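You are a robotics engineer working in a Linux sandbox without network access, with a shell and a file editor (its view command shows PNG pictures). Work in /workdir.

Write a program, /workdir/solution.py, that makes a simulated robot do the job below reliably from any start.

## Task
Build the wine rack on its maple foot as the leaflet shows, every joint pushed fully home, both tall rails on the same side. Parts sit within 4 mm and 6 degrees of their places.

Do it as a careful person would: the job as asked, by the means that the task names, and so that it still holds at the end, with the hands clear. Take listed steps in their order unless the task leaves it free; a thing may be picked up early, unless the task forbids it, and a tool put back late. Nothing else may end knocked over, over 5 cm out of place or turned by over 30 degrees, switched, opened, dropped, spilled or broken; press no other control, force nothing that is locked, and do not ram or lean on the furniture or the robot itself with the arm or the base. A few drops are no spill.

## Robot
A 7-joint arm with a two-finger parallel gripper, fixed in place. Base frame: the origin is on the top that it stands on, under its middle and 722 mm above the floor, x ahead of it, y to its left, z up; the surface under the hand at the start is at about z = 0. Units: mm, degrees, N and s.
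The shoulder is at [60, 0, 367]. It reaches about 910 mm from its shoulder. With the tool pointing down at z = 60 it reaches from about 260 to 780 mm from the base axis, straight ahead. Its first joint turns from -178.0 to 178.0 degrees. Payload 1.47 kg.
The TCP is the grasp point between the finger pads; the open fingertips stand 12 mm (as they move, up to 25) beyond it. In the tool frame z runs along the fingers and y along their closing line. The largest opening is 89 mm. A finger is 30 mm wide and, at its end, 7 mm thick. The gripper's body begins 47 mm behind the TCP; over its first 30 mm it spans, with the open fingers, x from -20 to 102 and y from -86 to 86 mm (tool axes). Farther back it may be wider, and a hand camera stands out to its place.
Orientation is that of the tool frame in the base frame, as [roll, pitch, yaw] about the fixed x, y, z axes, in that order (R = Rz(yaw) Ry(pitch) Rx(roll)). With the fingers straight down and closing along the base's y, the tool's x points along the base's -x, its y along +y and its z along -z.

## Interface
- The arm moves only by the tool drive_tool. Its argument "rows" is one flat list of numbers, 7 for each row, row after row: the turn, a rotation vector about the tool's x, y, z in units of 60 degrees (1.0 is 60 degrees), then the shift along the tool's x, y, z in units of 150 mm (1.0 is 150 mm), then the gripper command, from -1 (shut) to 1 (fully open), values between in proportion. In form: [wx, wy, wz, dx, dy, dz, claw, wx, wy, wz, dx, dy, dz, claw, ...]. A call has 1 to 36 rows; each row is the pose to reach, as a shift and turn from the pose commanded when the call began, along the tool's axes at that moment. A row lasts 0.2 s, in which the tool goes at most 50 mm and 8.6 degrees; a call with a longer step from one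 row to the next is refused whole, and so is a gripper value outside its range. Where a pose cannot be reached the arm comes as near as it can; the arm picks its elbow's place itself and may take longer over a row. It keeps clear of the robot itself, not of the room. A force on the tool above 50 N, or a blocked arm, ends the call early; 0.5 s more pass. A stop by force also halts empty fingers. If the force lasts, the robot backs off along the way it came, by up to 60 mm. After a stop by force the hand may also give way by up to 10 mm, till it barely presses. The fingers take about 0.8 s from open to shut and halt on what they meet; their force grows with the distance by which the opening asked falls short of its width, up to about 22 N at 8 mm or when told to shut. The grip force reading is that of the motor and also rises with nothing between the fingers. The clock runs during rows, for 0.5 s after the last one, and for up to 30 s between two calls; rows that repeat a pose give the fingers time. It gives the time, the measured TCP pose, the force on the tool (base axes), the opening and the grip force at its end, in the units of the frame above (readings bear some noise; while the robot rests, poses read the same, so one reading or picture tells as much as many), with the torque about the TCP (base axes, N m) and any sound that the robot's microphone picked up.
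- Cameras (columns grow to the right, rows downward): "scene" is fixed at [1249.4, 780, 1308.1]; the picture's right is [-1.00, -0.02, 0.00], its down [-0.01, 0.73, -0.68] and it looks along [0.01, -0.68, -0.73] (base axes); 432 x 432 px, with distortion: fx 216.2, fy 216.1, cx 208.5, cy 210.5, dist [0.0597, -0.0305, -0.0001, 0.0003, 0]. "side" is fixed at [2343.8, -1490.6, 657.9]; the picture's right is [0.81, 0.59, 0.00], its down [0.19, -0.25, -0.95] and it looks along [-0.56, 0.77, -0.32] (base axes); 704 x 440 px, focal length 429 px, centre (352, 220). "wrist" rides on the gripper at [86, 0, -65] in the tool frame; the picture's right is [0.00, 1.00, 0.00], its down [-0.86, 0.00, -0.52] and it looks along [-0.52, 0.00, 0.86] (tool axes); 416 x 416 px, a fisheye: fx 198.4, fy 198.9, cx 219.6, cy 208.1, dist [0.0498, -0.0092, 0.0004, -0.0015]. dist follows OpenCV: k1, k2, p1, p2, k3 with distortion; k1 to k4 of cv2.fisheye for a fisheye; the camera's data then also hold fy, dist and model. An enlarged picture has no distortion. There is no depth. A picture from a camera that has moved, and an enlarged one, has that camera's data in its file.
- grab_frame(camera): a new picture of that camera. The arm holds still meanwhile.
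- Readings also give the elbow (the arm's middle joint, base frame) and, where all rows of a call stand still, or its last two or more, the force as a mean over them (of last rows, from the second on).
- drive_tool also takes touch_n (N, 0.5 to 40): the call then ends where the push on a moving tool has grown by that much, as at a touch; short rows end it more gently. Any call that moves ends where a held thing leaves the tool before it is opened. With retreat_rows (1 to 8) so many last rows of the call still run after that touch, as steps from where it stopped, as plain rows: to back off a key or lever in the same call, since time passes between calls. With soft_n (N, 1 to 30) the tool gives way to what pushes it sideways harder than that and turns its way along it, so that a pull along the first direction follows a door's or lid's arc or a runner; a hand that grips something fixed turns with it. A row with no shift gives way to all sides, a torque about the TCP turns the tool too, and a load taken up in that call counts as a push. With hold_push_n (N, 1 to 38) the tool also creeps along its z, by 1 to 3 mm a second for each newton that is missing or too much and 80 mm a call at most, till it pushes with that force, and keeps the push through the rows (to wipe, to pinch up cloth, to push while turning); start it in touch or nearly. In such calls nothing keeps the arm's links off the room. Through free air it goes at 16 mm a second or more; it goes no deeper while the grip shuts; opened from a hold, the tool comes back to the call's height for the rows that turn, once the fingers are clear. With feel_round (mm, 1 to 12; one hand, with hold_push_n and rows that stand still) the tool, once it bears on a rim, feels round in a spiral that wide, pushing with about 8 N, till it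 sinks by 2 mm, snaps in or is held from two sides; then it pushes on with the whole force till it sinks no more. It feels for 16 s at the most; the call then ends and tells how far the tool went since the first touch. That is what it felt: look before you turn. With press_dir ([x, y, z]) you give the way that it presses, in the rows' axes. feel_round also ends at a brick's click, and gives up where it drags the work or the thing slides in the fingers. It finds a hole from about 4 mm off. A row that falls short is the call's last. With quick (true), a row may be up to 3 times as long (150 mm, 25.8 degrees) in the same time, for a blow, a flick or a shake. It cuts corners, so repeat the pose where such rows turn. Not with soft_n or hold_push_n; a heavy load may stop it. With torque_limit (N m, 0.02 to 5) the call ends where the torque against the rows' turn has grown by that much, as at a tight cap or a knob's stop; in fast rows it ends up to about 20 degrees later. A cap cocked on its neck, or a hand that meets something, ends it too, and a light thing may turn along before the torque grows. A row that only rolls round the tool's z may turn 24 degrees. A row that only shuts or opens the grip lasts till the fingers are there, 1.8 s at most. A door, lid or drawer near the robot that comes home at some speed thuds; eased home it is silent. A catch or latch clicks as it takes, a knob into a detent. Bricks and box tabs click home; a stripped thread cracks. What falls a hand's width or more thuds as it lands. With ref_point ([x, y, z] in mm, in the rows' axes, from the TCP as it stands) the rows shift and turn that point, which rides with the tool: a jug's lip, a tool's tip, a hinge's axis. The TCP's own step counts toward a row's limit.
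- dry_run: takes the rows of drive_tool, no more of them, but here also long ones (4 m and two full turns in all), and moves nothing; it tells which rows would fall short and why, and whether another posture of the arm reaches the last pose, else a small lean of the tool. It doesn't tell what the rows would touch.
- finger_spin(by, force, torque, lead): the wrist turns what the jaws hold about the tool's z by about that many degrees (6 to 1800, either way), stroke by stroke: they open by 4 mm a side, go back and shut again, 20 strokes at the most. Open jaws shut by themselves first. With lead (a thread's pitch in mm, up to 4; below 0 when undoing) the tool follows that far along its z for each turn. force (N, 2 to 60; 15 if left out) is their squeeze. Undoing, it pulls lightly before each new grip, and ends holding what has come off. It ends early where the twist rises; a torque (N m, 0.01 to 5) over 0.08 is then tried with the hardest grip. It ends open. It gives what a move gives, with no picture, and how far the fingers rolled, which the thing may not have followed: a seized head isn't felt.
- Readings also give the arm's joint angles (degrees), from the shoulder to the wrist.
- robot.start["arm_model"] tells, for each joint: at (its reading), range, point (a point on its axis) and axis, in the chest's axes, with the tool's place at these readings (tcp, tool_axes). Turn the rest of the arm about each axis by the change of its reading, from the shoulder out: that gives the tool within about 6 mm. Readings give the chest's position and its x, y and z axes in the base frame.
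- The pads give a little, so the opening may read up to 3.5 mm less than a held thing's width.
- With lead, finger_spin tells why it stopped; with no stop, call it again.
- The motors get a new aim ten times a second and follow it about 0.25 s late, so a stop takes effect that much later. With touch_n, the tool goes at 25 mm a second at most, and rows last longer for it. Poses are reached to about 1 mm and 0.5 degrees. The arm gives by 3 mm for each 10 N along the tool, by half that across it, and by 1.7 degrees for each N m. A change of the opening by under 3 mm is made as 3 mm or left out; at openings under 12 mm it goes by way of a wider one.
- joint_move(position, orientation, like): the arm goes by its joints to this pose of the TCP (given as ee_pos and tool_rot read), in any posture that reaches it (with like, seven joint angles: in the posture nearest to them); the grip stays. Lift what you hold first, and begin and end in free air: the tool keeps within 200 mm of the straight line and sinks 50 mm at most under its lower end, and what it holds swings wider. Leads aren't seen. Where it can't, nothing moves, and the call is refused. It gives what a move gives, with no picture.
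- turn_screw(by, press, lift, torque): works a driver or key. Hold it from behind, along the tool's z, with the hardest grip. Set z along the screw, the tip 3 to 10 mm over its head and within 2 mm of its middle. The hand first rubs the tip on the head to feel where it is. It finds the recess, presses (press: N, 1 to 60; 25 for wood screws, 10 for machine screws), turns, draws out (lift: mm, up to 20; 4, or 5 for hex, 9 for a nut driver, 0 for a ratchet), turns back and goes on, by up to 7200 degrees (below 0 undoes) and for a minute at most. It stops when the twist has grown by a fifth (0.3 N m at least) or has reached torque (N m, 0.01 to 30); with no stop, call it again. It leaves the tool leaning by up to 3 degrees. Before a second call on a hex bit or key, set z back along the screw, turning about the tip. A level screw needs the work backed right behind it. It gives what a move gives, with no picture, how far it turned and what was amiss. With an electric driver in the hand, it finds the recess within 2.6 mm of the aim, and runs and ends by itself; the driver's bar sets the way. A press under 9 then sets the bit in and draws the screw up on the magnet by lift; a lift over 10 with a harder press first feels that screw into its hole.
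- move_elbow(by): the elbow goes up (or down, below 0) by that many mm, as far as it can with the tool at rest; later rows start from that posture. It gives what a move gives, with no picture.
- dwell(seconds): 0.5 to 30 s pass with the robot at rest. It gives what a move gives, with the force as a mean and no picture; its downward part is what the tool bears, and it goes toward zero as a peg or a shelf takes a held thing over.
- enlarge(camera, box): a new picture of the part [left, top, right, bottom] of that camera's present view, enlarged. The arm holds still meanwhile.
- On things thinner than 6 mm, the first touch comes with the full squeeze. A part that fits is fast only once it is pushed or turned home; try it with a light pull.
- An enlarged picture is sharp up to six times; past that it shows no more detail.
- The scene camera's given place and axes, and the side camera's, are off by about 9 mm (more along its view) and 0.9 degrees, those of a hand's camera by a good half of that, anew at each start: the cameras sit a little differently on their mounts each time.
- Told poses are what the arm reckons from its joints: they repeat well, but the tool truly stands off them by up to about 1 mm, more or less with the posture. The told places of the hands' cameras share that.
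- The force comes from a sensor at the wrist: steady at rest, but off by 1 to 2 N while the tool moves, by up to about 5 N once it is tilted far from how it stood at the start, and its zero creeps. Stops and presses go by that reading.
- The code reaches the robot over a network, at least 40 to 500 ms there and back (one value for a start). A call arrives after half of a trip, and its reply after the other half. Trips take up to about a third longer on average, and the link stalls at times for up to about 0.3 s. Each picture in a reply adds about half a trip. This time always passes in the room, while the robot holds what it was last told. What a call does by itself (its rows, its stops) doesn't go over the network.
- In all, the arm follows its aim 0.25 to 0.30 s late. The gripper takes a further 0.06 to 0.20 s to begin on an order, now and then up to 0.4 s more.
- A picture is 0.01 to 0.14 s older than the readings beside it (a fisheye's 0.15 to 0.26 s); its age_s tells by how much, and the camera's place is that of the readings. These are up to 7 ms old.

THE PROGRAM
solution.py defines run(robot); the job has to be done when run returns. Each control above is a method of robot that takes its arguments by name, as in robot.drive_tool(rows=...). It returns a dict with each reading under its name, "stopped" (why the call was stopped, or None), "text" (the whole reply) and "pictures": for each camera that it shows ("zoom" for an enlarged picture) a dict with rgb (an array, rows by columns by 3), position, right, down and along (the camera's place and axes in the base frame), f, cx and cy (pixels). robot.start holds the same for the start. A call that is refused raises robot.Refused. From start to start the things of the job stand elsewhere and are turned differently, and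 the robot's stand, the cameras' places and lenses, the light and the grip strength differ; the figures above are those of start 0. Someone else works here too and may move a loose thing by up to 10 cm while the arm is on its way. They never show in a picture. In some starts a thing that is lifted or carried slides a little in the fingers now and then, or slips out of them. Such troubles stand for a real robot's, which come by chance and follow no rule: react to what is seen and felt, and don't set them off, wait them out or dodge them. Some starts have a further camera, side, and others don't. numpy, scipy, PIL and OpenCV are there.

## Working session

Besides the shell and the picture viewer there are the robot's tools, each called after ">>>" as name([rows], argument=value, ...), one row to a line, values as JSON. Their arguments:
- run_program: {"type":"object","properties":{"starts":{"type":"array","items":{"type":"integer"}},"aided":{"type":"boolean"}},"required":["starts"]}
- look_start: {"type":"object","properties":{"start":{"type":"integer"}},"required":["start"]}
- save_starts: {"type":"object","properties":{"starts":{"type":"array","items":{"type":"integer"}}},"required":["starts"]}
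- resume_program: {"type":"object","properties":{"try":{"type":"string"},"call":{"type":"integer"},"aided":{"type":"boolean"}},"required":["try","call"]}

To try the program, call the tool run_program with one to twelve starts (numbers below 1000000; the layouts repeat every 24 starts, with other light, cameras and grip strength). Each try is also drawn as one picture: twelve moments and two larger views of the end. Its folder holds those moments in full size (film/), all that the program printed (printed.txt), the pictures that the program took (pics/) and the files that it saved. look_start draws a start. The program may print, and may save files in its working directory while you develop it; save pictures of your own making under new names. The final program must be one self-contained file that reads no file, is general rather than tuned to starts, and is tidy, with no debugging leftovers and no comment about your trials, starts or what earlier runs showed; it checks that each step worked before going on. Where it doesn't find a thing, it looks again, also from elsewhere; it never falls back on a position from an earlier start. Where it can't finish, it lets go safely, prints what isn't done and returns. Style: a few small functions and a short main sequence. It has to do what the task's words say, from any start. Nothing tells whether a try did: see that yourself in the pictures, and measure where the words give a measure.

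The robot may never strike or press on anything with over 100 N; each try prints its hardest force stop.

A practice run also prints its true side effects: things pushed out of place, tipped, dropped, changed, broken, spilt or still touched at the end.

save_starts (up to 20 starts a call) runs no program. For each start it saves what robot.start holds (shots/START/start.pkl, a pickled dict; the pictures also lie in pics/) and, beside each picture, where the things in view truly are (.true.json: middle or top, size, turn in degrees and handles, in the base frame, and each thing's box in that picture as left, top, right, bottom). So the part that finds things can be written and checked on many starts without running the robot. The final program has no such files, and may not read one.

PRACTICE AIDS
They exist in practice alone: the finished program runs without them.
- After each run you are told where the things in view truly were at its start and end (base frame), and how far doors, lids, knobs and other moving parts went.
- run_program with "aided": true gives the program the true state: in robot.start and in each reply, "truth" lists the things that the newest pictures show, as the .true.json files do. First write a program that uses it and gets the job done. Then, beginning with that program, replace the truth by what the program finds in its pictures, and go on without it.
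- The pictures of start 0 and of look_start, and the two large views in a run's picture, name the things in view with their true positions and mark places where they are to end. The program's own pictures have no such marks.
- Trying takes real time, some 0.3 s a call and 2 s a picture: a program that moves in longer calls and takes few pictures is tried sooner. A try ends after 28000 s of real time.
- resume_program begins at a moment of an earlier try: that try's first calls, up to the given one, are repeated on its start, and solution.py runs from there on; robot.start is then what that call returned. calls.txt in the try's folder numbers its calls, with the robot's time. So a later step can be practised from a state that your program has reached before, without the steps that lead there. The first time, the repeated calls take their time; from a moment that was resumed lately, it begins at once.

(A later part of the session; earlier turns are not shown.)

```bash
cd /workdir/dev; ls; wc -l p*.py; cat p0_geometry.py p1_robot.py
```

```text
a.py
base.py
cam.py
ck.py
dbg.py
e1.py
e10.py
e11.py
e2.py
e3.py
e4.py
e5.py
e6.py
e7.py
e8.py
e9.py
fake.py
leaflets.json
lg.sh
lib.py
mk.sh
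mont.py
mount2.npy
old
p0_geometry.py
p1_robot.py
p2_shapes.py
p3_vision.py
p4_bench.py
p5_survey.py
p6_handling.py
p7_work.py
p9_debug.py
s1.py
s2.py
s3.py
s4.py
s5.py
s6.py
st.py
sub.py
t1.py
t10.py
t11.py
t12.py
t13.py
t14.py
t15.py
t16.py
t17.py
t18.py
t19.py
t2.py
t20.py
t21.py
t22.py
t23.py
t24.py
t25.py
t26.py
t27.py
t28.py
t29.py
t3.py
t30.py
t31.py
t32.py
t4.py
t5.py
t6.py
t7.py
t8.py
t9.py
t_ik.py
  135 p0_geometry.py
  162 p1_robot.py
  136 p2_shapes.py
  210 p3_vision.py
  207 p4_bench.py
  125 p5_survey.py
  270 p6_handling.py
  242 p7_work.py
   24 p9_debug.py
 1511 total
"""Builds the wine rack: lower rails, posts, runners, upper rails, finials. Units: mm, degrees, N."""
from collections import namedtuple
from copy import copy
from functools import lru_cache
from itertools import accumulate, compress, islice, product

import cv2
import numpy as np
from scipy.ndimage import gaussian_filter, map_coordinates
from scipy.optimize import least_squares
from scipy.sparse.csgraph import dijkstra
from scipy.spatial.transform import Rotation

X, Y, Z = np.eye(3)
inverse = np.linalg.inv
length = np.linalg.norm


class Trouble(Exception):
    """A step did not go as it should."""


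# ---------------------------------------------------------------- geometry

def frame(at=(0, 0, 0), yaw=0.0, pitch=0.0, roll=0.0):
    """A 4 x 4 pose from a place and angles."""
    pose = np.eye(4)
    pose[:3, :3] = Rotation.from_euler("xyz", [roll, pitch, yaw], degrees=True).as_matrix()
    pose[:3, 3] = at
    return pose


def nudge(step):
    """A pose from a shift and a rotation vector."""
    pose = np.eye(4)
    pose[:3, :3] = cv2.Rodrigues(np.radians(np.asarray(step[3:], float)))[0]
    pose[:3, 3] = step[:3]
    return pose


def between(a, b):
    """The shift and rotation vector that lead from pose a to pose b, in a's axes."""
    relative = inverse(a) @ b
    return np.r_[relative[:3, 3], Rotation.from_matrix(relative[:3, :3]).as_rotvec(degrees=True)]


def apply(pose, points):
    return np.asarray(points, float) @ pose[:3, :3].T + pose[:3, 3]


def shifted(pose, by):
    pose = pose.copy()
    pose[:3, 3] += by
    return pose


def raised(pose, by):
    return shifted(pose, Z * by)


def backed(tool, by):
    return tool @ frame(-Z * by)


def unit(v):
    return v / np.maximum(length(v, axis=-1, keepdims=True), 1e-9)


def heading(v):
    return np.degrees(np.arctan2(v[1], v[0]))


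def wrap(angle):
    return (angle + 180) % 360 - 180


def downward(at, yaw, pitch=0.0):
    """A tool pose with the camera's side towards yaw; pitch swings the fingers to that side."""
    return frame(at, yaw, roll=180) @ frame(pitch=pitch)


def box(x, y, z):
    """A box from its spans, as the pose of its middle and its half sizes."""
    spans = np.array([x, y, z], float)
    return frame(spans.mean(1)), np.ptp(spans, axis=1) / 2


def around(at, half):
    return frame(at), np.full(3, float(half))


def moved_boxes(pose, boxes):
    return [(pose @ middle, half) for middle, half in boxes]


def skin(boxes, gap):
    """Points spread over the faces of boxes."""
    points = []
    for middle, half in boxes:
        grid = np.stack(np.meshgrid(*[np.linspace(-h, h, int(2 * h / gap) + 2) for h in half]), -1).reshape(-1, 3)
        points.append(apply(middle, grid[np.isclose(np.abs(grid), half).any(1)]))
    return np.concatenate(points)


def nearby(boxes, points, reach):
    """The boxes that come within a reach of the span of the points."""
    if not boxes or not len(points):
        return []
    middles, halves = (np.array(column) for column in zip(*boxes))
    centres, spans = middles[:, :3, 3], np.einsum("nij,nj->ni", np.abs(middles[:, :3, :3]), halves) + reach
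    return list(compress(boxes, (np.maximum(points.min(0) - centres, centres - points.max(0)) < spans).all(1)))


def clearance(points, boxes, most):
    """The least distance from the points to the boxes, up to a most that is of interest."""
    for middle, half in nearby(boxes, points, most):
        gaps = np.maximum(np.abs((points - middle[:3, 3]) @ middle[:3, :3]) - half, 0)
        most = min(most, np.sqrt(np.einsum("ij,ij->i", gaps, gaps).min()))
    return most


def clear(points, boxes, margin):
    return clearance(points, boxes, margin) >= margin


def hidden(eye, points, boxes):
    """Which of the points have a box between them and the eye."""
    behind, sights = np.zeros(len(points), bool), (points - eye).T
    for middle, half in nearby(boxes, np.vstack([eye, points]), 0):
        origin, rates = (eye - middle[:3, 3]) @ middle[:3, :3], 1 / (middle[:3, :3].T @ sights + 1e-9)
        through, either_side = -origin[:, None] * rates, half[:, None] * np.abs(rates)
        behind |= np.maximum((through - either_side).max(0), 0) < np.minimum((through + either_side).min(0), 0.995)
    return behind


# ---------------------------------------------------------------- the robot

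PAD_HALF = 15
SWINGS = (0, -28, 28, -42, 42)  # how the elbow may be tilted aside, the best first
STAND = [box((-110, 110), (-100, 100), (0, 68)), box((-130, 138), (-133, 218), (68, 101)), box((-10, 130), (-70, 70), (101, 430))]
MAST, MAST_ROOM = (-95, 185), 112  # the pole on the robot's stand, and how far the elbow has to keep from it
PALM = [box((-22, 22), (-52, 52), (-60, -45)), box((-38, 38), (-52, 52), (-150, -60)),
        box((-58, -32), (-22, 22), (-122, -80)), box((-45, 45), (-45, 45), (-290, -150))]
CAMERA_MOUNT = [box((72, 108), (-15, 15), (-100, -55)), box((38, 90), (-15, 15), (-135, -95))]


def fingertip(width):
    """How far the fingers stand beyond the TCP at an opening."""
    return 24.5 - 12.5 * (width / 89) ** 2.7


@lru_cache(maxsize=None)
def finger_boxes(width):
    tip, boxes = fingertip(width), []
    for half, thick, z in ((PAD_HALF, 7, (tip - 10, tip)), (16, 13, (tip - 38, tip - 10)),
                           (14, 28, (tip - 55, tip - 38)), (14, 47, (-90, tip - 55))):
        boxes += [box((-half, half), (side * width / 2, side * (width / 2 + thick)), z) for side in (-1, 1)]
    return boxes


@lru_cache(maxsize=None)
def finger_skin(width):
    return skin(finger_boxes(width), 8)


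BODY_SKIN = skin(PALM + CAMERA_MOUNT, 14)


class Arm:
    """Kinematics. Postures keep the elbow ahead of the shoulder or low, away from what is behind the robot."""

    def __init__(self, start):
        model = start["arm_model"]
        chest, tool = np.eye(4), np.eye(4)
        chest[:3, :3], chest[:3, 3] = np.transpose(start["chest axes"]), start["chest position"]
        tool[:3, :3], tool[:3, 3] = Rotation.from_matrix(np.transpose(model["tool_axes"])).as_matrix(), model["tcp"]
        self.zero, self.tool = np.array(model["at"]), chest @ tool
        self.points, self.axes = apply(chest, model["point"]), unit(np.array(model["axis"]) @ chest[:3, :3].T)
        self.twists = np.zeros((7, 4, 4))
        self.twists[:, :3, :3] = np.cross(np.eye(3), self.axes[:, None])
        self.twists[:, :3, 3] = np.cross(self.points, self.axes)
        self.low, self.high = np.array(model["range"]).T + [[12], [-12]]
        self.low[[1, 2, 3, 5]], self.high[2] = (-12, -120, 30, -45), 120  # no elbow far back or stretched out
        self.shoulder, self.shelf = self.points[1], frame([0, 0, 700])

    def chain(self, joints):
        """Each joint's point and axis, and the tool's pose."""
        angles = np.radians(joints - self.zero)[:, None, None]
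        links = np.eye(4) + np.sin(angles) * self.twists + (1 - np.cos(angles)) * self.twists @ self.twists
        poses = np.array(list(accumulate(links, np.matmul)))
        points, axes = (np.einsum("nij,nj->ni", poses[:, :3, :3], v) for v in (self.points, self.axes))
        return points + poses[:, :3, 3], axes, poses[-1] @ self.tool

    def solve(self, pose, swing):
        """Joint angles that come nearest to a pose with the elbow's axis tilted by swing, and whether they reach it."""
        bearing = heading(apply(pose, [0, 0, -230]) - self.shoulder)
        twist, third = np.clip(wrap(bearing - heading(pose[:3, 1]) - 90), -150, 150), 80 * np.sign(swing)
        joints = np.array([bearing - third, 25, third, 110, 0, 60, twist])
        for _ in range(20):
            points, axes, tool = self.chain(joints)
            miss = np.r_[pose[:3, 3] - tool[:3, 3], 200 * cv2.Rodrigues(pose[:3, :3] @ tool[:3, :3].T)[0].ravel()]
            slopes = np.radians(np.c_[np.cross(axes, tool[:3, 3] - points), 200 * axes])
            tilting = np.cross(axes, axes[3])[:, 2] * (np.arange(7) < 3) if swing else np.eye(7)[2]
            tilt = np.degrees(axes[3, 2]) if swing else joints[2]
            rows = np.vstack([slopes.T, 0.03 * tilting, 0.005 * np.eye(7)[4], 0.02 * np.eye(7)])
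            step = np.linalg.solve(rows.T @ rows, rows[:8].T @ np.r_[miss, 0.03 * (swing - tilt), -0.005 * joints[4]])
            last, joints = joints, np.clip(joints + step * min(1, 25 / np.abs(step).max()), self.low, self.high)
            if np.abs(joints - last).max() < 0.2:
                break
        return joints, length(miss) < 1

    def posture(self, pose, swing=0):
        """Joint angles for a pose that keep the elbow off the shelf, or None."""
        joints, reached = self.solve(pose, swing)
        return joints if reached and self.elbow_room(joints) > (70 if swing else 55) else None

    def swing_of(self, joints):
        tilt = np.degrees(self.chain(joints)[1][3, 2])
        return min(SWINGS, key=lambda swing: abs(swing - tilt))

    def elbow_room(self, joints):
        """How far the elbow and the root of the forearm are ahead of the shelf's lower front edge, or under it."""
        points, axes, _ = self.chain(joints)
        if length(points[3, :2] - MAST) < MAST_ROOM:
            return 0
        root = points[4] + axes[4] * ((points[3] - points[4]) @ axes[4] + 40)
        ahead, _, above = apply(inverse(self.shelf), [points[3] - 90 * axes[3], points[3] + 45 * axes[3], root]).T
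        return np.hypot(np.maximum(ahead, 0), np.minimum(above, 0)).min()


class Hand:
    """The robot's controls in terms of absolute poses; aim is the pose that was commanded last."""

    def __init__(self, robot):
        self.robot, self.state, self.arm = robot, robot.start, Arm(robot.start)
        self.aim, self.claw = self.pose, 1.0

    @property
    def pose(self):
        roll, pitch, yaw = self.state["tool_rot"]
        return frame(self.state["ee_pos"], yaw, pitch, roll)

    @property
    def joints(self):
        return np.array(self.state["joint angles"])

    @property
    def width(self):
        return self.state["grip_width"]

    @property
    def force(self):
        return np.array(self.state["ft_force"])

    def drive(self, poses, **options):
        """One row for each pose. Tells whether the call was stopped."""
        steps = [between(self.aim, pose) for pose in poses]
        rows = [float(v) for step in steps for v in (*step[3:] / 60, *step[:3] / 150, self.claw)]
        self.state = self.robot.drive_tool(rows=rows, **options)
        self.aim = self.pose if self.state["stopped"] else poses[-1]
        return bool(self.state["stopped"])

    def move(self, *goals, pace=30.0, rest=0, **options):
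        """Straight lines through the goals. Tells whether the tool was stopped on the way."""
        poses = [self.aim]
        for goal in goals:
            start, step = poses[-1], between(poses[-1], goal)
            count = int(np.ceil(max(length(step[:3]) / pace, length(step[3:]) / 6, 1)))
            poses += [start @ nudge(step * i / count) for i in range(1, count + 1)]
        poses = poses[1:] + [poses[-1]] * rest
        return any(self.drive(poses[i:i + 36], **options) for i in range(0, len(poses), 36))

    def rest(self):
        self.state = self.robot.dwell(seconds=0.5)

    def grip(self, width):
        self.claw = float(np.clip(width / 44.4 - 1, -1, 1))
        self.drive([self.aim] * 5)

    def swing(self, joints, goal=None, halvings=2):
        """A move by the joints, in halves if the robot refuses it whole. Tells whether it arrived."""
        goal = self.arm.chain(joints)[2] if goal is None else goal
        angles = Rotation.from_matrix(goal[:3, :3]).as_euler("xyz", degrees=True)
        try:
            self.state = self.robot.joint_move(position=goal[:3, 3].tolist(), orientation=angles.tolist(),
                                               like=joints.tolist())
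        except self.robot.Refused:
            log("REFUSED", halvings, self.joints.round(), joints.round())  # DEBUG
            return (halvings > 0 and self.swing((self.joints + joints) / 2, None, halvings - 1)
                    and self.swing(joints, goal, halvings - 1))
        if np.abs(self.joints - joints).max() > 12: log("posture", joints, self.joints, self.arm.elbow_room(self.joints))  # DEBUG
        self.aim = self.pose if self.state["stopped"] else goal
        if self.state["stopped"]:
            raise Trouble("the arm was stopped on its way")
        return True
```

```bash
cd /workdir/dev; cat p2_shapes.py p3_vision.py p4_bench.py
```

```text
# ---------------------------------------------------------------- the parts
# A part's origin is the middle of its underside, x runs along it and z is up.
# An edge is a set of rows: point, tangent, and the normals of the two faces that meet there.

def spaced(a, b, gap=3.0):
    count = max(1, round(length(b - a) / gap))
    return a + np.outer((np.arange(count) + 0.5) / count, b - a)


def edge_rows(points, tangent, face, other):
    return np.stack(np.broadcast_arrays(points, tangent, face, other), 1)


def moved_edges(pose, edges):
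    turned = edges @ pose[:3, :3].T
    turned[:, 0] += pose[:3, 3]
    return turned


def slab_edges(profile, thickness):
    """The edges of a board that is cut to a profile in x and z."""
    corners = np.array([[x, 0, z] for x, z in profile], float)
    runs = unit(np.diff(corners, axis=0))
    faces, half, rows = np.cross(runs, Y), Y * thickness / 2, []
    for i, (run, face) in enumerate(zip(runs, faces)):
        rows += [edge_rows(spaced(corners[i], corners[i + 1]) + side * half, run, face, side * Y) for side in (-1, 1)]
        if i and faces[i - 1] @ face < 0.85:
            rows.append(edge_rows(spaced(corners[i] - 0.8 * half, corners[i] + 0.8 * half, 1.5), Y, faces[i - 1], face))
    return np.concatenate(rows)


def radials(gap):
    angles = np.radians(np.arange(0, 360, gap))
    return np.c_[np.cos(angles), np.sin(angles), 0 * angles]


def rim_edges(centre, radius, face, wall):
    """A level circle between a flat face and a round wall, whose normal is given as outward and upward."""
    out = radials(7.5 if radius > 8 else 15)
    return edge_rows(centre + radius * out, np.cross(Z, out), face, out * wall[0] + Z * wall[1])


def lathe_surface(*profiles):
    """Points and normals, ring by ring, of a part that is turned to profiles of radius and height."""
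    rings = []
    for corners in map(np.array, profiles):
        for a, b in zip(corners, corners[1:]):
            inward, up = unit(b - a)
            rings += [[radius * radials(6) + z * Z, up * radials(6) - inward * Z] for radius, z in spaced(a, b)]
    return np.swapaxes(rings, 0, 1)


def mirrored(corners):
    return [(-x, z) for x, z in corners[::-1]]


def rail_edges(height, half, depth):
    radius = (half ** 2 + depth ** 2) / (2 * depth)
    angles = np.linspace(-1, 1, 13) * np.arcsin(half / radius)
    top = [(x + radius * np.sin(a), height - depth + radius * (1 - np.cos(a))) for x in (-84.6, 0, 84.6) for a in angles]
    end = [(144.7, height), (152.7, height - 8.5), (152.7, 0), (144, 0), (144, 13), (116, 13), (116, 0), (0, 0)]
    return slab_edges(mirrored(end) + top + end, 12)


def bar_edges():
    end = [(53.5, 26), (53.5, 13), (66.5, 13), (66.5, 26), (110, 26), (110, 0), (0, 0)]
    holes = [rim_edges([x, 0, 13 + 13 * up], 5.5, up * Z, (0, up)) for x, up in product((-93, 93), (-1, 1))]
    return np.concatenate([slab_edges(mirrored(end) + end, 24), *holes])


class Shape:
    """Boxes to keep clear of, and what to see a part by: its hue, its edges and, if it is turned, its round surface."""

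    def __init__(self, name, boxes, hue=None, edges=None, surface=None):
        self.name, self.boxes, self.hue, self.edges, self.surface = name, boxes, hue, edges, surface
        self.skin, self.turned = skin(boxes, 8), surface is not None
        self.height, self.radius = self.skin[:, 2].max(), self.skin[:, 1].max()
        self.centre = Z * self.height / 2

    @property
    def top_edges(self):
        return self.edges[self.edges[:, 0, 2] > self.height - 0.2]

    def outline(self, eye, up):
        """Points, tangents and outward directions of the edges and contours that the eye sees, in the part's frame.
        The lower edges of a board are left out, as they lie among its shadows."""
        facing, out = np.einsum("nij,nj->ni", self.edges[:, 2:], unit(eye - self.edges[:, 0])), unit(self.edges[:, 2:].sum(1))
        seen = (facing.max(1) > 0.12) & ((facing.min(1) > 0.1) | (facing.min(1) < 0.02)) & (self.turned | (out @ up > -0.3))
        rows = [np.stack([self.edges[seen, 0], self.edges[seen, 1], out[seen]])]
        if self.turned:
            front = np.pad((self.surface[1] * (eye - self.surface[0])).sum(2) > 0, ((1, 1), (0, 0)), "edge")
            within = front[2:] & front[:-2] & (np.roll(front, 1, 1) & np.roll(front, -1, 1))[1:-1]
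            points, normals = self.surface[:, front[1:-1] & ~within]
            rows.append([points, unit(np.cross(normals, eye - points)), normals])
        return np.concatenate(rows, 1)


# A hue is the least and the most of green over red and of blue over red, where the board counts as grey.
RED, WALNUT, MAPLE = ((0, 0), (0.55, 0.6)), ((0.5, 0), (0.87, 0.9)), ((0.92, 0.79), (1, 0.93))
RAIL_X, POST_X, BAR_Y, STOREY = 60, 93, 130, 121
TALL = Shape("tall rail", [box((-153, 153), (-6, 6), (0, 66.6))], WALNUT, rail_edges(66.6, 16, 14.6))
LOW = Shape("low rail", [box((-153, 153), (-6, 6), (0, 47))], WALNUT, rail_edges(47, 31.7, 13.7))
RUNNER = Shape("runner", [box((-110, 110), (-12, 12), (0, 26))], MAPLE, bar_edges())
BAR = Shape("bar of the foot", RUNNER.boxes, MAPLE, RUNNER.top_edges)
FOOT = Shape("foot", [box((-110, 110), (y - 12, y + 12), (0, 26)) for y in (-BAR_Y, BAR_Y)] + [box((-25, 25), (-118, 118), (0, 14))],
             MAPLE, np.concatenate([moved_edges(frame(y * Y), BAR.edges) for y in (-BAR_Y, BAR_Y)]))
POST = Shape("post", [box((-11.3, 11.3), (-11.3, 11.3), (16, 111)), box((-5, 5), (-5, 5), (0, 150))], WALNUT,
             np.concatenate([rim_edges(16 * Z, 9.9, -Z, (1, 0)), rim_edges(111 * Z, 9.9, Z, (1, 0)),
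                             rim_edges(150 * Z, 3.2, Z, (0.83, 0.55))]),
             lathe_surface([(9.8, 16), (11.3, 63.5), (9.8, 111)], [(4.9, 122), (4.9, 146)]))
FINIAL = Shape("finial", [box((-12, 12), (-12, 12), (0, 30))], RED,
               np.concatenate([rim_edges(0 * Z, 12, -Z, (1, 0)), rim_edges(0 * Z, 5.4, -Z, (0, -1))]),
               lathe_surface([(12, 0)] + [(12 * np.cos(a), 14 + 16 * np.sin(a)) for a in np.radians(range(0, 90, 8))]))


class Part:
    def __init__(self, shape, pose):
        self.shape, self.pose, self.fitted = shape, pose, False

    @property
    def boxes(self):
        return moved_boxes(self.pose, self.shape.boxes)

    @property
    def skin(self):
        return apply(self.pose, self.shape.skin)

    @property
    def middle(self):
        return apply(self.pose, self.shape.centre)

    @property
    def upright(self):
        return self.pose[2, 2] > 0.9


# ---------------------------------------------------------------- seeing

CELL, VOXEL, SWELL = 2.5, 5, 0.25

Fit = namedtuple("Fit", "pose support evidence")  # the share of a part's edge points that are in place; how many more are than not


class View:
    """A picture with its lens, the camera's pose, and the boxes that block its sight."""

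    def __init__(self, picture, camera, blockers):
        self.image = cv2.GaussianBlur(picture["rgb"].astype(np.float32), (0, 0), 0.7)
        self.camera, self.blockers = camera, blockers
        self.focal = np.array([picture["f"], picture.get("fy", picture["f"])])
        self.centre = np.array([picture["cx"], picture["cy"]]) - 0.5
        self.fisheye = picture["dist"] if picture.get("model") == "fisheye" else None

    def project(self, points, camera=None):
        camera = self.camera if camera is None else camera
        local = (points - camera[:3, 3]) @ camera[:3, :3]
        if self.fisheye is None:
            scale = 1 / np.maximum(local[..., 2], 1e-3)
        else:
            radius = np.maximum(np.hypot(local[..., 0], local[..., 1]), 1e-6)
            angle = np.minimum(np.arctan2(radius, local[..., 2]), 1.6)
            scale = angle * np.polyval([*self.fisheye[::-1], 1], angle ** 2) / radius
        return local[..., :2] * scale[..., None] * self.focal + self.centre

    def shows(self, points, others=()):
        eye, pixels = self.camera[:3, 3], self.project(points)
        seen = ((pixels > 3) & (pixels < np.array(self.image.shape[1::-1]) - 4)).all(-1)
        seen &= unit(points - eye) @ self.camera[:3, 2] > 0.48
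        seen[seen] = ~hidden(eye, points[seen], [*self.blockers, *others])
        return seen

    def covers(self, grid):
        """What it shows of a grid, judged at every third point."""
        coarse = self.shows(grid[1::3, 1::3]).astype(np.uint8)
        return cv2.resize(coarse, grid.shape[1::-1], interpolation=cv2.INTER_NEAREST)

    def sample(self, pixels):
        grid = pixels.astype(np.float32)
        return cv2.remap(self.image, grid[..., 0], grid[..., 1], cv2.INTER_LINEAR)


def told_pose(picture):
    pose = frame(picture["position"])
    pose[:3, :3] = Rotation.from_matrix(np.transpose([picture["right"], picture["down"], picture["along"]])).as_matrix()
    return pose


class Eye:
    """The hand's camera; mount is how it truly sits, relative to its told place on the tool."""

    def __init__(self, hand):
        self.hand, self.mount, self.fixtures = hand, np.eye(4), []
        picture = hand.robot.start["pictures"]["wrist"]
        self.place = inverse(hand.pose) @ told_pose(picture)
        self.lens = self.view(picture)

    def view(self, picture):
        tool, blockers = self.hand.pose, finger_boxes(round(self.hand.width)) + PALM[:2]
        return View(picture, tool @ self.place @ self.mount, moved_boxes(tool, blockers) + self.fixtures)

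    def wide(self):
        self.hand.rest()
        return self.view(self.hand.robot.grab_frame(camera="wrist")["pictures"]["wrist"])

    def close(self, points):
        """An enlarged picture round the points."""
        pixels = self.lens.project(np.asarray(points), self.hand.pose @ self.place @ self.mount).clip(0, 416)
        low, high = pixels.min(0), pixels.max(0)
        half = np.clip((high - low).max() / 2 + 8, 35, 130)
        centre = np.clip((low + high) / 2, half, 416 - half)
        window = [int(v) for v in (*(centre - half), *(centre + half))]
        return self.view(self.hand.robot.enlarge(camera="wrist", box=window)["pictures"]["zoom"])


def match_edges(view, points, tangents, reach):
    """For each model point the best edge across it: pixel, normal, pixels per mm, and whether there is one."""
    pixels = view.project(points)
    along = unit(view.project(points + 0.1 * tangents) - pixels)
    normal = along[:, ::-1] * [1, -1]
    across = unit(np.cross(tangents, points - view.camera[:3, 3]))
    scale = length(view.project(points + across) - pixels, axis=1)
    window = np.maximum(reach * scale, 2.0)[:, None]
    offsets = np.arange(-np.ceil(window.max()) - 2, np.ceil(window.max()) + 2.1, 0.5)
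    line = pixels[:, None] + offsets[:, None] * normal[:, None]
    colours = sum(view.sample(line + k * along[:, None]) for k in (-2, -1, 0, 1, 2)) / 5
    slope = length(colours[:, 4:] - colours[:, :-4], axis=2) / 2 / np.sqrt((colours[:, 2:-2].mean(2) + 20) / 120)
    offsets = offsets[2:-2]
    peak = (slope[:, 1:-1] >= slope[:, :-2]) & (slope[:, 1:-1] > slope[:, 2:])
    nearness = np.clip(1 - 0.7 * (offsets[1:-1] / window) ** 2, 0, 1) * (np.abs(offsets[1:-1]) <= window)
    merit = peak * np.sqrt(slope[:, 1:-1]) * nearness
    rows, best = np.arange(len(points)), merit.argmax(1) + 1
    left, top, right = (slope[rows, best + k] for k in (-1, 0, 1))
    offset = offsets[best] + 0.25 * (left - right) / np.minimum(left - 2 * top + right, -1e-6)
    found = (merit.max(1) > 0) & (top > 2.5)
    return pixels + np.where(found, offset, 0)[:, None] * normal, normal, scale, found


def refine(shape, pose, views, slack, reaches=(5, 3, 2, 1, 1), others=(), pivot=0 * Z, debug=None):
    """Fits a part to the edges in the views. slack is how far each coordinate of its pose is in doubt, turning about
    pivot; a seventh unknown is how much stouter it looks. Gives a Fit."""
    prior, step = np.array([*slack, SWELL], float), np.zeros(7)
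    free, centred, back = np.flatnonzero(prior), pose @ frame(pivot), frame(-np.asarray(pivot))

    def misses(trial):
        part = centred @ nudge(trial[:6]) @ back
        return np.concatenate([((view.project(apply(part, points + trial[6] * out)) - pixels) * normal).sum(1) / size
                               for view, points, out, pixels, normal, size, _ in matches])

    for reach in reaches:
        matches = []
        for view in views:
            outline = shape.outline(apply(inverse(pose), view.camera[:3, 3]), pose[2, :3])
            points, tangents, out = outline[:, view.shows(apply(pose, outline[0]), others)]
            if len(points) > 3:
                found = match_edges(view, apply(pose, points + step[6] * out), tangents @ pose[:3, :3].T, reach)
                matches.append((view, points, out, *found))
        if not matches:
            return Fit(pose, 0.0, -np.inf)
        scale, found = (np.concatenate([match[k] for match in matches]) for k in (5, 6))
        spread, miss = np.maximum(0.3 * reach, 0.6 / scale), misses(step)
        slopes = np.transpose([(misses(step + 0.01 * np.eye(7)[k]) - miss) / 0.01 for k in free])
        for _ in range(4):
            weight = found / (1 + (miss / spread) ** 2) ** 2 / spread ** 2 / 4
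            change = np.linalg.solve(slopes.T * weight @ slopes + np.diag(prior[free] ** -2),
                                     -slopes.T @ (weight * miss) - step[free] * prior[free] ** -2)
            step[free] += change
            miss = miss + slopes @ change
        pose = centred @ nudge(step[:6]) @ back
    good = found & (np.abs(miss) < np.maximum(0.6, 1.2 / scale))
    if debug is not None: debug.update(matches=matches, miss=miss, good=good, pose=pose, found=found, swell=step[6])  # DEBUG
    return Fit(pose, float(good.sum() / (len(good) + 3)), 2 * good.sum() - len(good))


def level_grid(area, height, border=0):
    """Points at one height over an area, which is a box, and over a border of so many cells round it."""
    middle, half = area
    x, y = np.meshgrid(*(CELL * np.arange(-n, n + 1) for n in (half[:2] / CELL).astype(int) + border))
    return apply(middle, np.dstack([x, y, np.full_like(x, height - middle[2, 3])]))


def edge_field(view, grid):
    """The directions of the edges in a view, laid onto a level grid as doubled angles, and what it shows of it."""
    image, seen = cv2.GaussianBlur(view.sample(view.project(grid)), (0, 0), 0.6), view.covers(grid)
    gx, gy = (cv2.Sobel(image, cv2.CV_32F, k, 1 - k) / 8 for k in (1, 0))
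    xx, yy, xy = (gx * gx).sum(2), (gy * gy).sum(2), (gx * gy).sum(2)
    field = np.dstack([xx - yy, 2 * xy]) / (xx + yy + 0.6 * (image.mean(2) + 20))[..., None]
    return cv2.GaussianBlur(field * seen[..., None], (0, 0), 0.7), seen


def peaks(score, count, apart):
    """Rows and columns of the highest scores."""
    score, found = score.astype(np.float32), []
    for _ in range(count):
        found.append(np.unravel_index(score.argmax(), score.shape))
        cv2.circle(score, (int(found[-1][1]), int(found[-1][0])), apart, -1, -1)
    return found


def by_edges(shape, views, area, base, count):
    """Upright poses on a level base at which the shape's top edges fit the views best, with their scores."""
    edges, yaws = shape.top_edges, np.arange(0, 180, 2.0)
    pad = int(length(edges[:, 0, :2], axis=1).max() / CELL) + 2
    grid = level_grid(area, base + shape.height, pad)
    fields, seen = zip(*(edge_field(view, grid) for view in views))
    field, scores = (sum(fields) / np.maximum(sum(seen), 1)[..., None]).astype(np.float32), []
    for yaw in yaws:
        turned = moved_edges(frame(yaw=yaw), edges)
        cells = np.round(turned[:, 0, :2] / CELL).astype(int) + pad
        angle = 2 * np.arctan2(turned[:, 1, 1], turned[:, 1, 0])
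        stencil = np.zeros((2 * pad + 1, 2 * pad + 1, 2), np.float32)
        np.add.at(stencil, (cells[:, 1], cells[:, 0]), -np.c_[np.cos(angle), np.sin(angle)] / len(edges))
        scores.append(cv2.matchTemplate(field, stencil, cv2.TM_CCORR))
    score, yaw = np.max(scores, 0), yaws[np.argmax(scores, 0)] + heading(area[0][:3, 0])
    return [(frame([*grid[row + pad, column + pad, :2], base], yaw[row, column]), float(score[row, column]))
            for row, column in peaks(score, count, 3)]


def by_colour(shape, volume, count):
    """Middles and angles (roll, pitch, yaw) at which a shape best fills a volume, found by a swarm of guesses."""
    core, random = skin([(middle, half - 4) for middle, half in shape.boxes], 14) - shape.centre, np.random.default_rng(0)
    spread, volume = [0, 90, 180] if shape.turned else [90, 30, 180], volume.copy()

    def cells(states, points):
        turned = Rotation.from_euler("xyz", states[:, 3:], degrees=True).as_matrix() @ points.T
        return np.moveaxis(turned + states[:, :3, None], 1, 0) / VOXEL

    def scores(states):
        return map_coordinates(smooth, cells(states, core), order=1).mean(1)
    for _ in range(count):
        smooth = gaussian_filter(volume, 0.7)
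        seeds = np.argwhere(smooth > 0.25) * VOXEL
        if not len(seeds):
            return
        states = np.c_[random.choice(seeds, 2000), random.uniform(-1, 1, (2000, 3)) * spread]
        score = scores(states)
        for size in np.geomspace(10, 1, 30):
            trials = states + random.normal(size=states.shape) * size * [1, 1, 1, 2 * (not shape.turned), 0.7, 0.7]
            states, score = np.r_[states, trials], np.r_[score, scores(trials)]
            best = np.argsort(-score)[:int(150 * size)]
            states, score = states[best], score[best]
        log("swarm", shape.name, states[0], score[0])  # DEBUG
        taken = np.round(cells(states[:1], np.r_[core, shape.skin - shape.centre])[:, 0]).astype(int)
        for step in product((-1, 0, 1), repeat=3):
            volume.flat[np.ravel_multi_index(taken + np.c_[list(step)], volume.shape, "clip")] = 0
        if score[0] > 0.1:
            yield states[0, :3], states[0, 3:]
# ---------------------------------------------------------------- the bench, and getting about over it

BOARD_TOP = 12
BOARD = box((-130, 190), (-400, 400), (-BOARD_TOP, 0))  # these five are in the frame of the foot
SHELF_EDGE = (-335, 0, 688)
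HOLDERS = [box((-97, 157), (351, 385), (0, 18))] + [box((x - 11, x + 11), (y - 15, y + 15), (0, 10))
                                                    for x, y in product((-50, 110), (-195, -251, -307, -363))]
BEHIND_BOARD = moved_boxes(frame([-162, 0, -BOARD_TOP], pitch=-27),  # where the leaflet may lean
                           [box((-250, 0), (-340, 130), (0, 300)), box((-250, -45), (130, 230), (0, 320))])
UNSEEN = Shape("unseen things", [box((-130, 190), (-400, 400), (0, 165))])
TABLE = box((-1500, 1500), (-1500, 1500), (-50, 0))


def detours(arm, pose):
    """Poses above and round a pose, some of them leaning towards the robot or away from it."""
    tangent = unit(np.cross(Z, pose[:3, 3] - arm.shoulder))
    yield backed(pose, 60)
    for i, (x, y, z, lean) in enumerate(np.random.default_rng(0).uniform([-1, -1, 0, -1], 1, (70, 4))):
        leaning = nudge([0, 0, 0, *tangent * lean * 25]) @ shifted(pose, -pose[:3, 3])
        yield shifted(leaning, pose[:3, 3] + (60 + 3 * i) * np.array([x, y, 1.2 * z]))


class Bench:
    """The robot, and what it knows of the things in front of it."""

    def __init__(self, robot):
        self.hand = Hand(robot)
        self.eye = Eye(self.hand)
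        self.foot, self.site, self.parts, self.fixtures = None, None, [], STAND + [TABLE]
        self.held, self.hold, self.in_hand, self.swings = None, None, None, SWINGS
        self.steps, self.parked, self.setbacks = [], [], 0

    def set_site(self, foot):
        self.foot, self.site = Part(FOOT, foot), foot
        self.foot.fitted = True
        self.parts = [self.foot, Part(UNSEEN, foot)]
        self.eye.fixtures = moved_boxes(foot, [BOARD] + HOLDERS)
        self.fixtures = STAND + [TABLE] + self.eye.fixtures + moved_boxes(foot, BEHIND_BOARD)
        self.hand.arm.shelf = foot @ frame(SHELF_EDGE)

    def floor(self, at):
        """The height of the board or the table at places."""
        return BOARD_TOP * (np.abs(apply(inverse(self.site @ BOARD[0]), at)) < BOARD[1])[..., :2].all(-1)

    def others(self, *skipped):
        return [b for part in self.parts if part not in (self.held, *skipped) and part.shape is not UNSEEN for b in part.boxes]

    def obstacles(self, *skipped):
        return self.fixtures + [b for part in self.parts if part not in (self.held, *skipped) for b in part.boxes]

    @property
    def rack(self):
        return [part for part in self.parts if part.fitted]

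    def open_slots(self):
        """The empty slots of the leaflet's first step that is not done."""
        return next(filter(None, ([slot for slot in step if not slot.part] for step in self.steps)), [])

    def loose(self, *shapes):
        return [part for part in self.parts if part.shape in shapes and not part.fitted]

    def leg_is_clear(self, start, end, ends, width):
        """Whether the hand and its load stay clear on a move by the joints, more widely away from the route's ends."""
        points = np.r_[BODY_SKIN, finger_skin(round(width))]
        if self.held:
            points = np.r_[points, apply(self.in_hand, self.held.shape.skin)]
        obstacles, span = self.obstacles(), np.abs(end - start)
        for share in np.linspace(1, 0, int(span.max() / 3) + 3, endpoint=False) if span.any() else [1]:
            joints = start + share * (end - start)
            tool = self.hand.arm.chain(joints)[2]
            margin = min(22, 2 + 0.15 * length(ends - tool[:3, 3], axis=1).min())
            if not clear(apply(tool, points), obstacles, margin) or self.hand.arm.elbow_room(joints) < 40:
                return False
        return True

    def route(self, start, end, width):
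        """Postures that lead from one posture to another: straight there, or the shortest clear way through detours."""
        arm, stops = self.hand.arm, [start, end]
        ends = np.array([arm.chain(joints)[2][:3, 3] for joints in stops])

        @lru_cache(maxsize=None)
        def passable(a, b):
            return self.leg_is_clear(stops[a], stops[b], ends, width)
        if not passable(1, 1):
            return None
        if passable(0, 1):
            return [end]
        for origin in (start, end):
            for pose, swing in product(detours(arm, arm.chain(origin)[2]), {0, arm.swing_of(origin)}):
                if (joints := arm.posture(pose, swing)) is not None and self.leg_is_clear(joints, joints, ends, width):
                    stops.append(joints)
        places = np.array([[*arm.chain(joints)[2][:3, 3], *3 * joints] for joints in stops])
        costs = length(places[:, None] - places, axis=2) + 150
        for _ in range(600):
            before, path = dijkstra(costs, indices=0, return_predecessors=True)[1], [1]
            while path[0] > 0:
                path.insert(0, before[path[0]])
            if path[0] < 0:
                break
            blocked = next((leg for leg in zip(path, path[1:]) if not passable(*leg)), None)
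            if not blocked:
                return [stops[i] for i in path[1:]]
            costs[blocked] = np.inf
        return None

    def travel(self, *goals, swings=SWINGS):
        """Goes to the first of the goals that there is a clear way to, with the elbow up if that can be done."""
        hand = self.hand
        for swing, goal in product(swings, goals):
            end = hand.arm.posture(goal, swing)
            stops = end is not None and self.route(hand.joints, end, hand.width)
            if stops and all(hand.swing(joints) for joints in stops[:-1]) and hand.swing(end, goal):
                return
        raise Trouble("there is no clear way")

    def viewpoints(self, target):
        """Tool poses that point the camera at a target, those with a free view first; other ones after each setback."""
        bearing, camera, poses = heading(target - self.hand.arm.shoulder), self.eye.place[:3, 3], []
        for pitch, turn in product((16, 0, -16, -32), np.roll([0, 45, -45, 90, -90], -(self.setbacks // 2))):
            pose = downward([0, 0, 0], bearing + turn, pitch)
            poses.append(shifted(pose, target - apply(pose, camera + 340 * unit(np.array([-0.28, 0, 1])))))
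        return sorted(poses, key=lambda pose: hidden(apply(pose, camera), target[None] + 30 * Z, self.others())[0])


def sight_foot(bench, view, area):
    """The foot as a view shows it, with its x away from the robot, and the support for the less certain of its bars."""
    def support(pose):
        return min(refine(BAR, pose @ frame(y * Y), [view], np.zeros(6), (1,)).support for y in (-BAR_Y, BAR_Y))
    guesses = [pose for lift in (-8, 0, 8) for pose, score in by_edges(FOOT, [view], area, BOARD_TOP + lift, 3) if score > 0.3]
    pose = max((refine(FOOT, pose, [view], [8, 8, 8, 0.5, 0.5, 3]).pose for pose in guesses), key=support, default=area[0])
    return pose @ frame(yaw=180 * ((pose[:3, 3] - bench.hand.arm.shoulder) @ pose[:3, 0] < 0)), support(pose)


def find_foot(bench):
    """Looks round from where the hand is, turning only the wrist."""
    hand, first = bench.hand, bench.hand.joints
    for spin in (0, 80, 160, 240):
        joints = first - np.r_[np.zeros(6), np.sign(first[6]) * spin]
        if spin:
            hand.swing(joints)
        view = bench.eye.wide()
        pose, support = sight_foot(bench, view, around(view.camera[:3, 3], 480))
        log("foot", spin, pose[:3, 3], support)  # DEBUG
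        if support > 0.7:
            return frame([*pose[:2, 3], BOARD_TOP], heading(pose[:3, 0]))
    raise Trouble("the foot is not to be seen")


def unfolding(bench, turns):
    """Postures that swing and turn the elbow out from under the shelf, stand the upper arm up and line up the joints."""
    arm, now, front = bench.hand.arm, bench.hand.joints, heading(bench.site[:3, 0])
    points, axes, tool = arm.chain(now)
    idle = np.linalg.svd(np.c_[np.cross(axes, tool[:3, 3] - points), axes].T)[2][-1]

    def postures(swing, lift, turn):
        swung, bend = now + swing * idle, np.array([0, 0, 0, -1, 0, 1, 0])
        turned = np.r_[np.clip(swung[0] + turn, front - 165, 165), swung[1:]]
        return np.array([now, swung + lift * bend, turned + lift * bend, turned + 15 * bend,
                         [turned[0], 0, front - turned[0], 103, 0, 77, now[6]], [front, 12, 0, 103, 0, 65, 0]])

    def danger(joints):
        tool = arm.chain(joints)[2]
        rooms = (arm.elbow_room(joints), (inverse(arm.shelf) @ tool)[0, 3] / 2 + 20, tool[2, 3] - 235)
        return np.exp(-np.array(rooms) / 10).sum()

    def cost(path):
        dangers = [danger(joints) for a, b in zip(path, path[1:]) for joints in np.linspace(a, b, 6)]
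        return sum(dangers) + np.abs(path[2] - now).sum() / 3000
    return min((postures(*way) for way in product((0, 25, -25), (0, 6), turns)), key=cost)[1:]


def unfold(bench):
    hand = bench.hand
    for turns in ((0, 15, -15, 30, -30, 45, 60, 75), (0, 15, -15), (0,)):
        if all(np.abs(joints - hand.joints).max() < 1 or hand.swing(joints) for joints in unfolding(bench, turns)):
            return
    raise Trouble("the arm cannot unfold")


def calibrate(bench):
    """Finds how the camera sits on the hand, and the foot's exact place, from several views of the foot."""
    guess, eye, sightings = bench.foot.pose, bench.eye, []
    for turn, x, y in ((-80, 40, 0), (0, 0, -60), (80, 60, -20), (0, 60, 40)):
        yaw = heading(guess[:3, 3] - bench.hand.arm.shoulder) + turn
        bench.travel(*(downward(apply(guess, [x + out, y, 205]), yaw) for out in (0, 40, 80)))
        view = eye.wide()
        pose = sight_foot(bench, view, around(guess[:3, 3], 130))[0]
        views = [eye.close(apply(pose, [[-115, y, 26], [115, y, 26]])) for y in (-BAR_Y, BAR_Y)]
        pose, support, _ = refine(FOOT, pose, views, [3, 3, 3, 1, 1, 1], (2, 1, 1))
        log("sighting", between(guess, pose), support)  # DEBUG
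        if support > 0.85:
            sightings.append((view.camera, inverse(view.camera) @ pose))
    if len(sightings) < 3:
        raise Trouble("the foot could not be measured")

    def foot(x):
        return guess @ frame([x[6], x[7], 0], x[8])

    def misfit(x):
        gaps = [between(foot(x), camera @ nudge(x[:6]) @ seen) * [1, 1, 1, 2, 2, 4] for camera, seen in sightings]
        return np.r_[np.ravel(gaps), x[:3] / 20, x[3:6] / 3]
    fit = least_squares(misfit, np.zeros(9))
    log("mount", fit.x[:6], "foot", foot(fit.x)[:3, 3], heading(foot(fit.x)[:3, 0]), "worst", np.abs(fit.fun).max())  # DEBUG
    eye.mount = nudge(fit.x[:6])
    bench.set_site(foot(fit.x))
```

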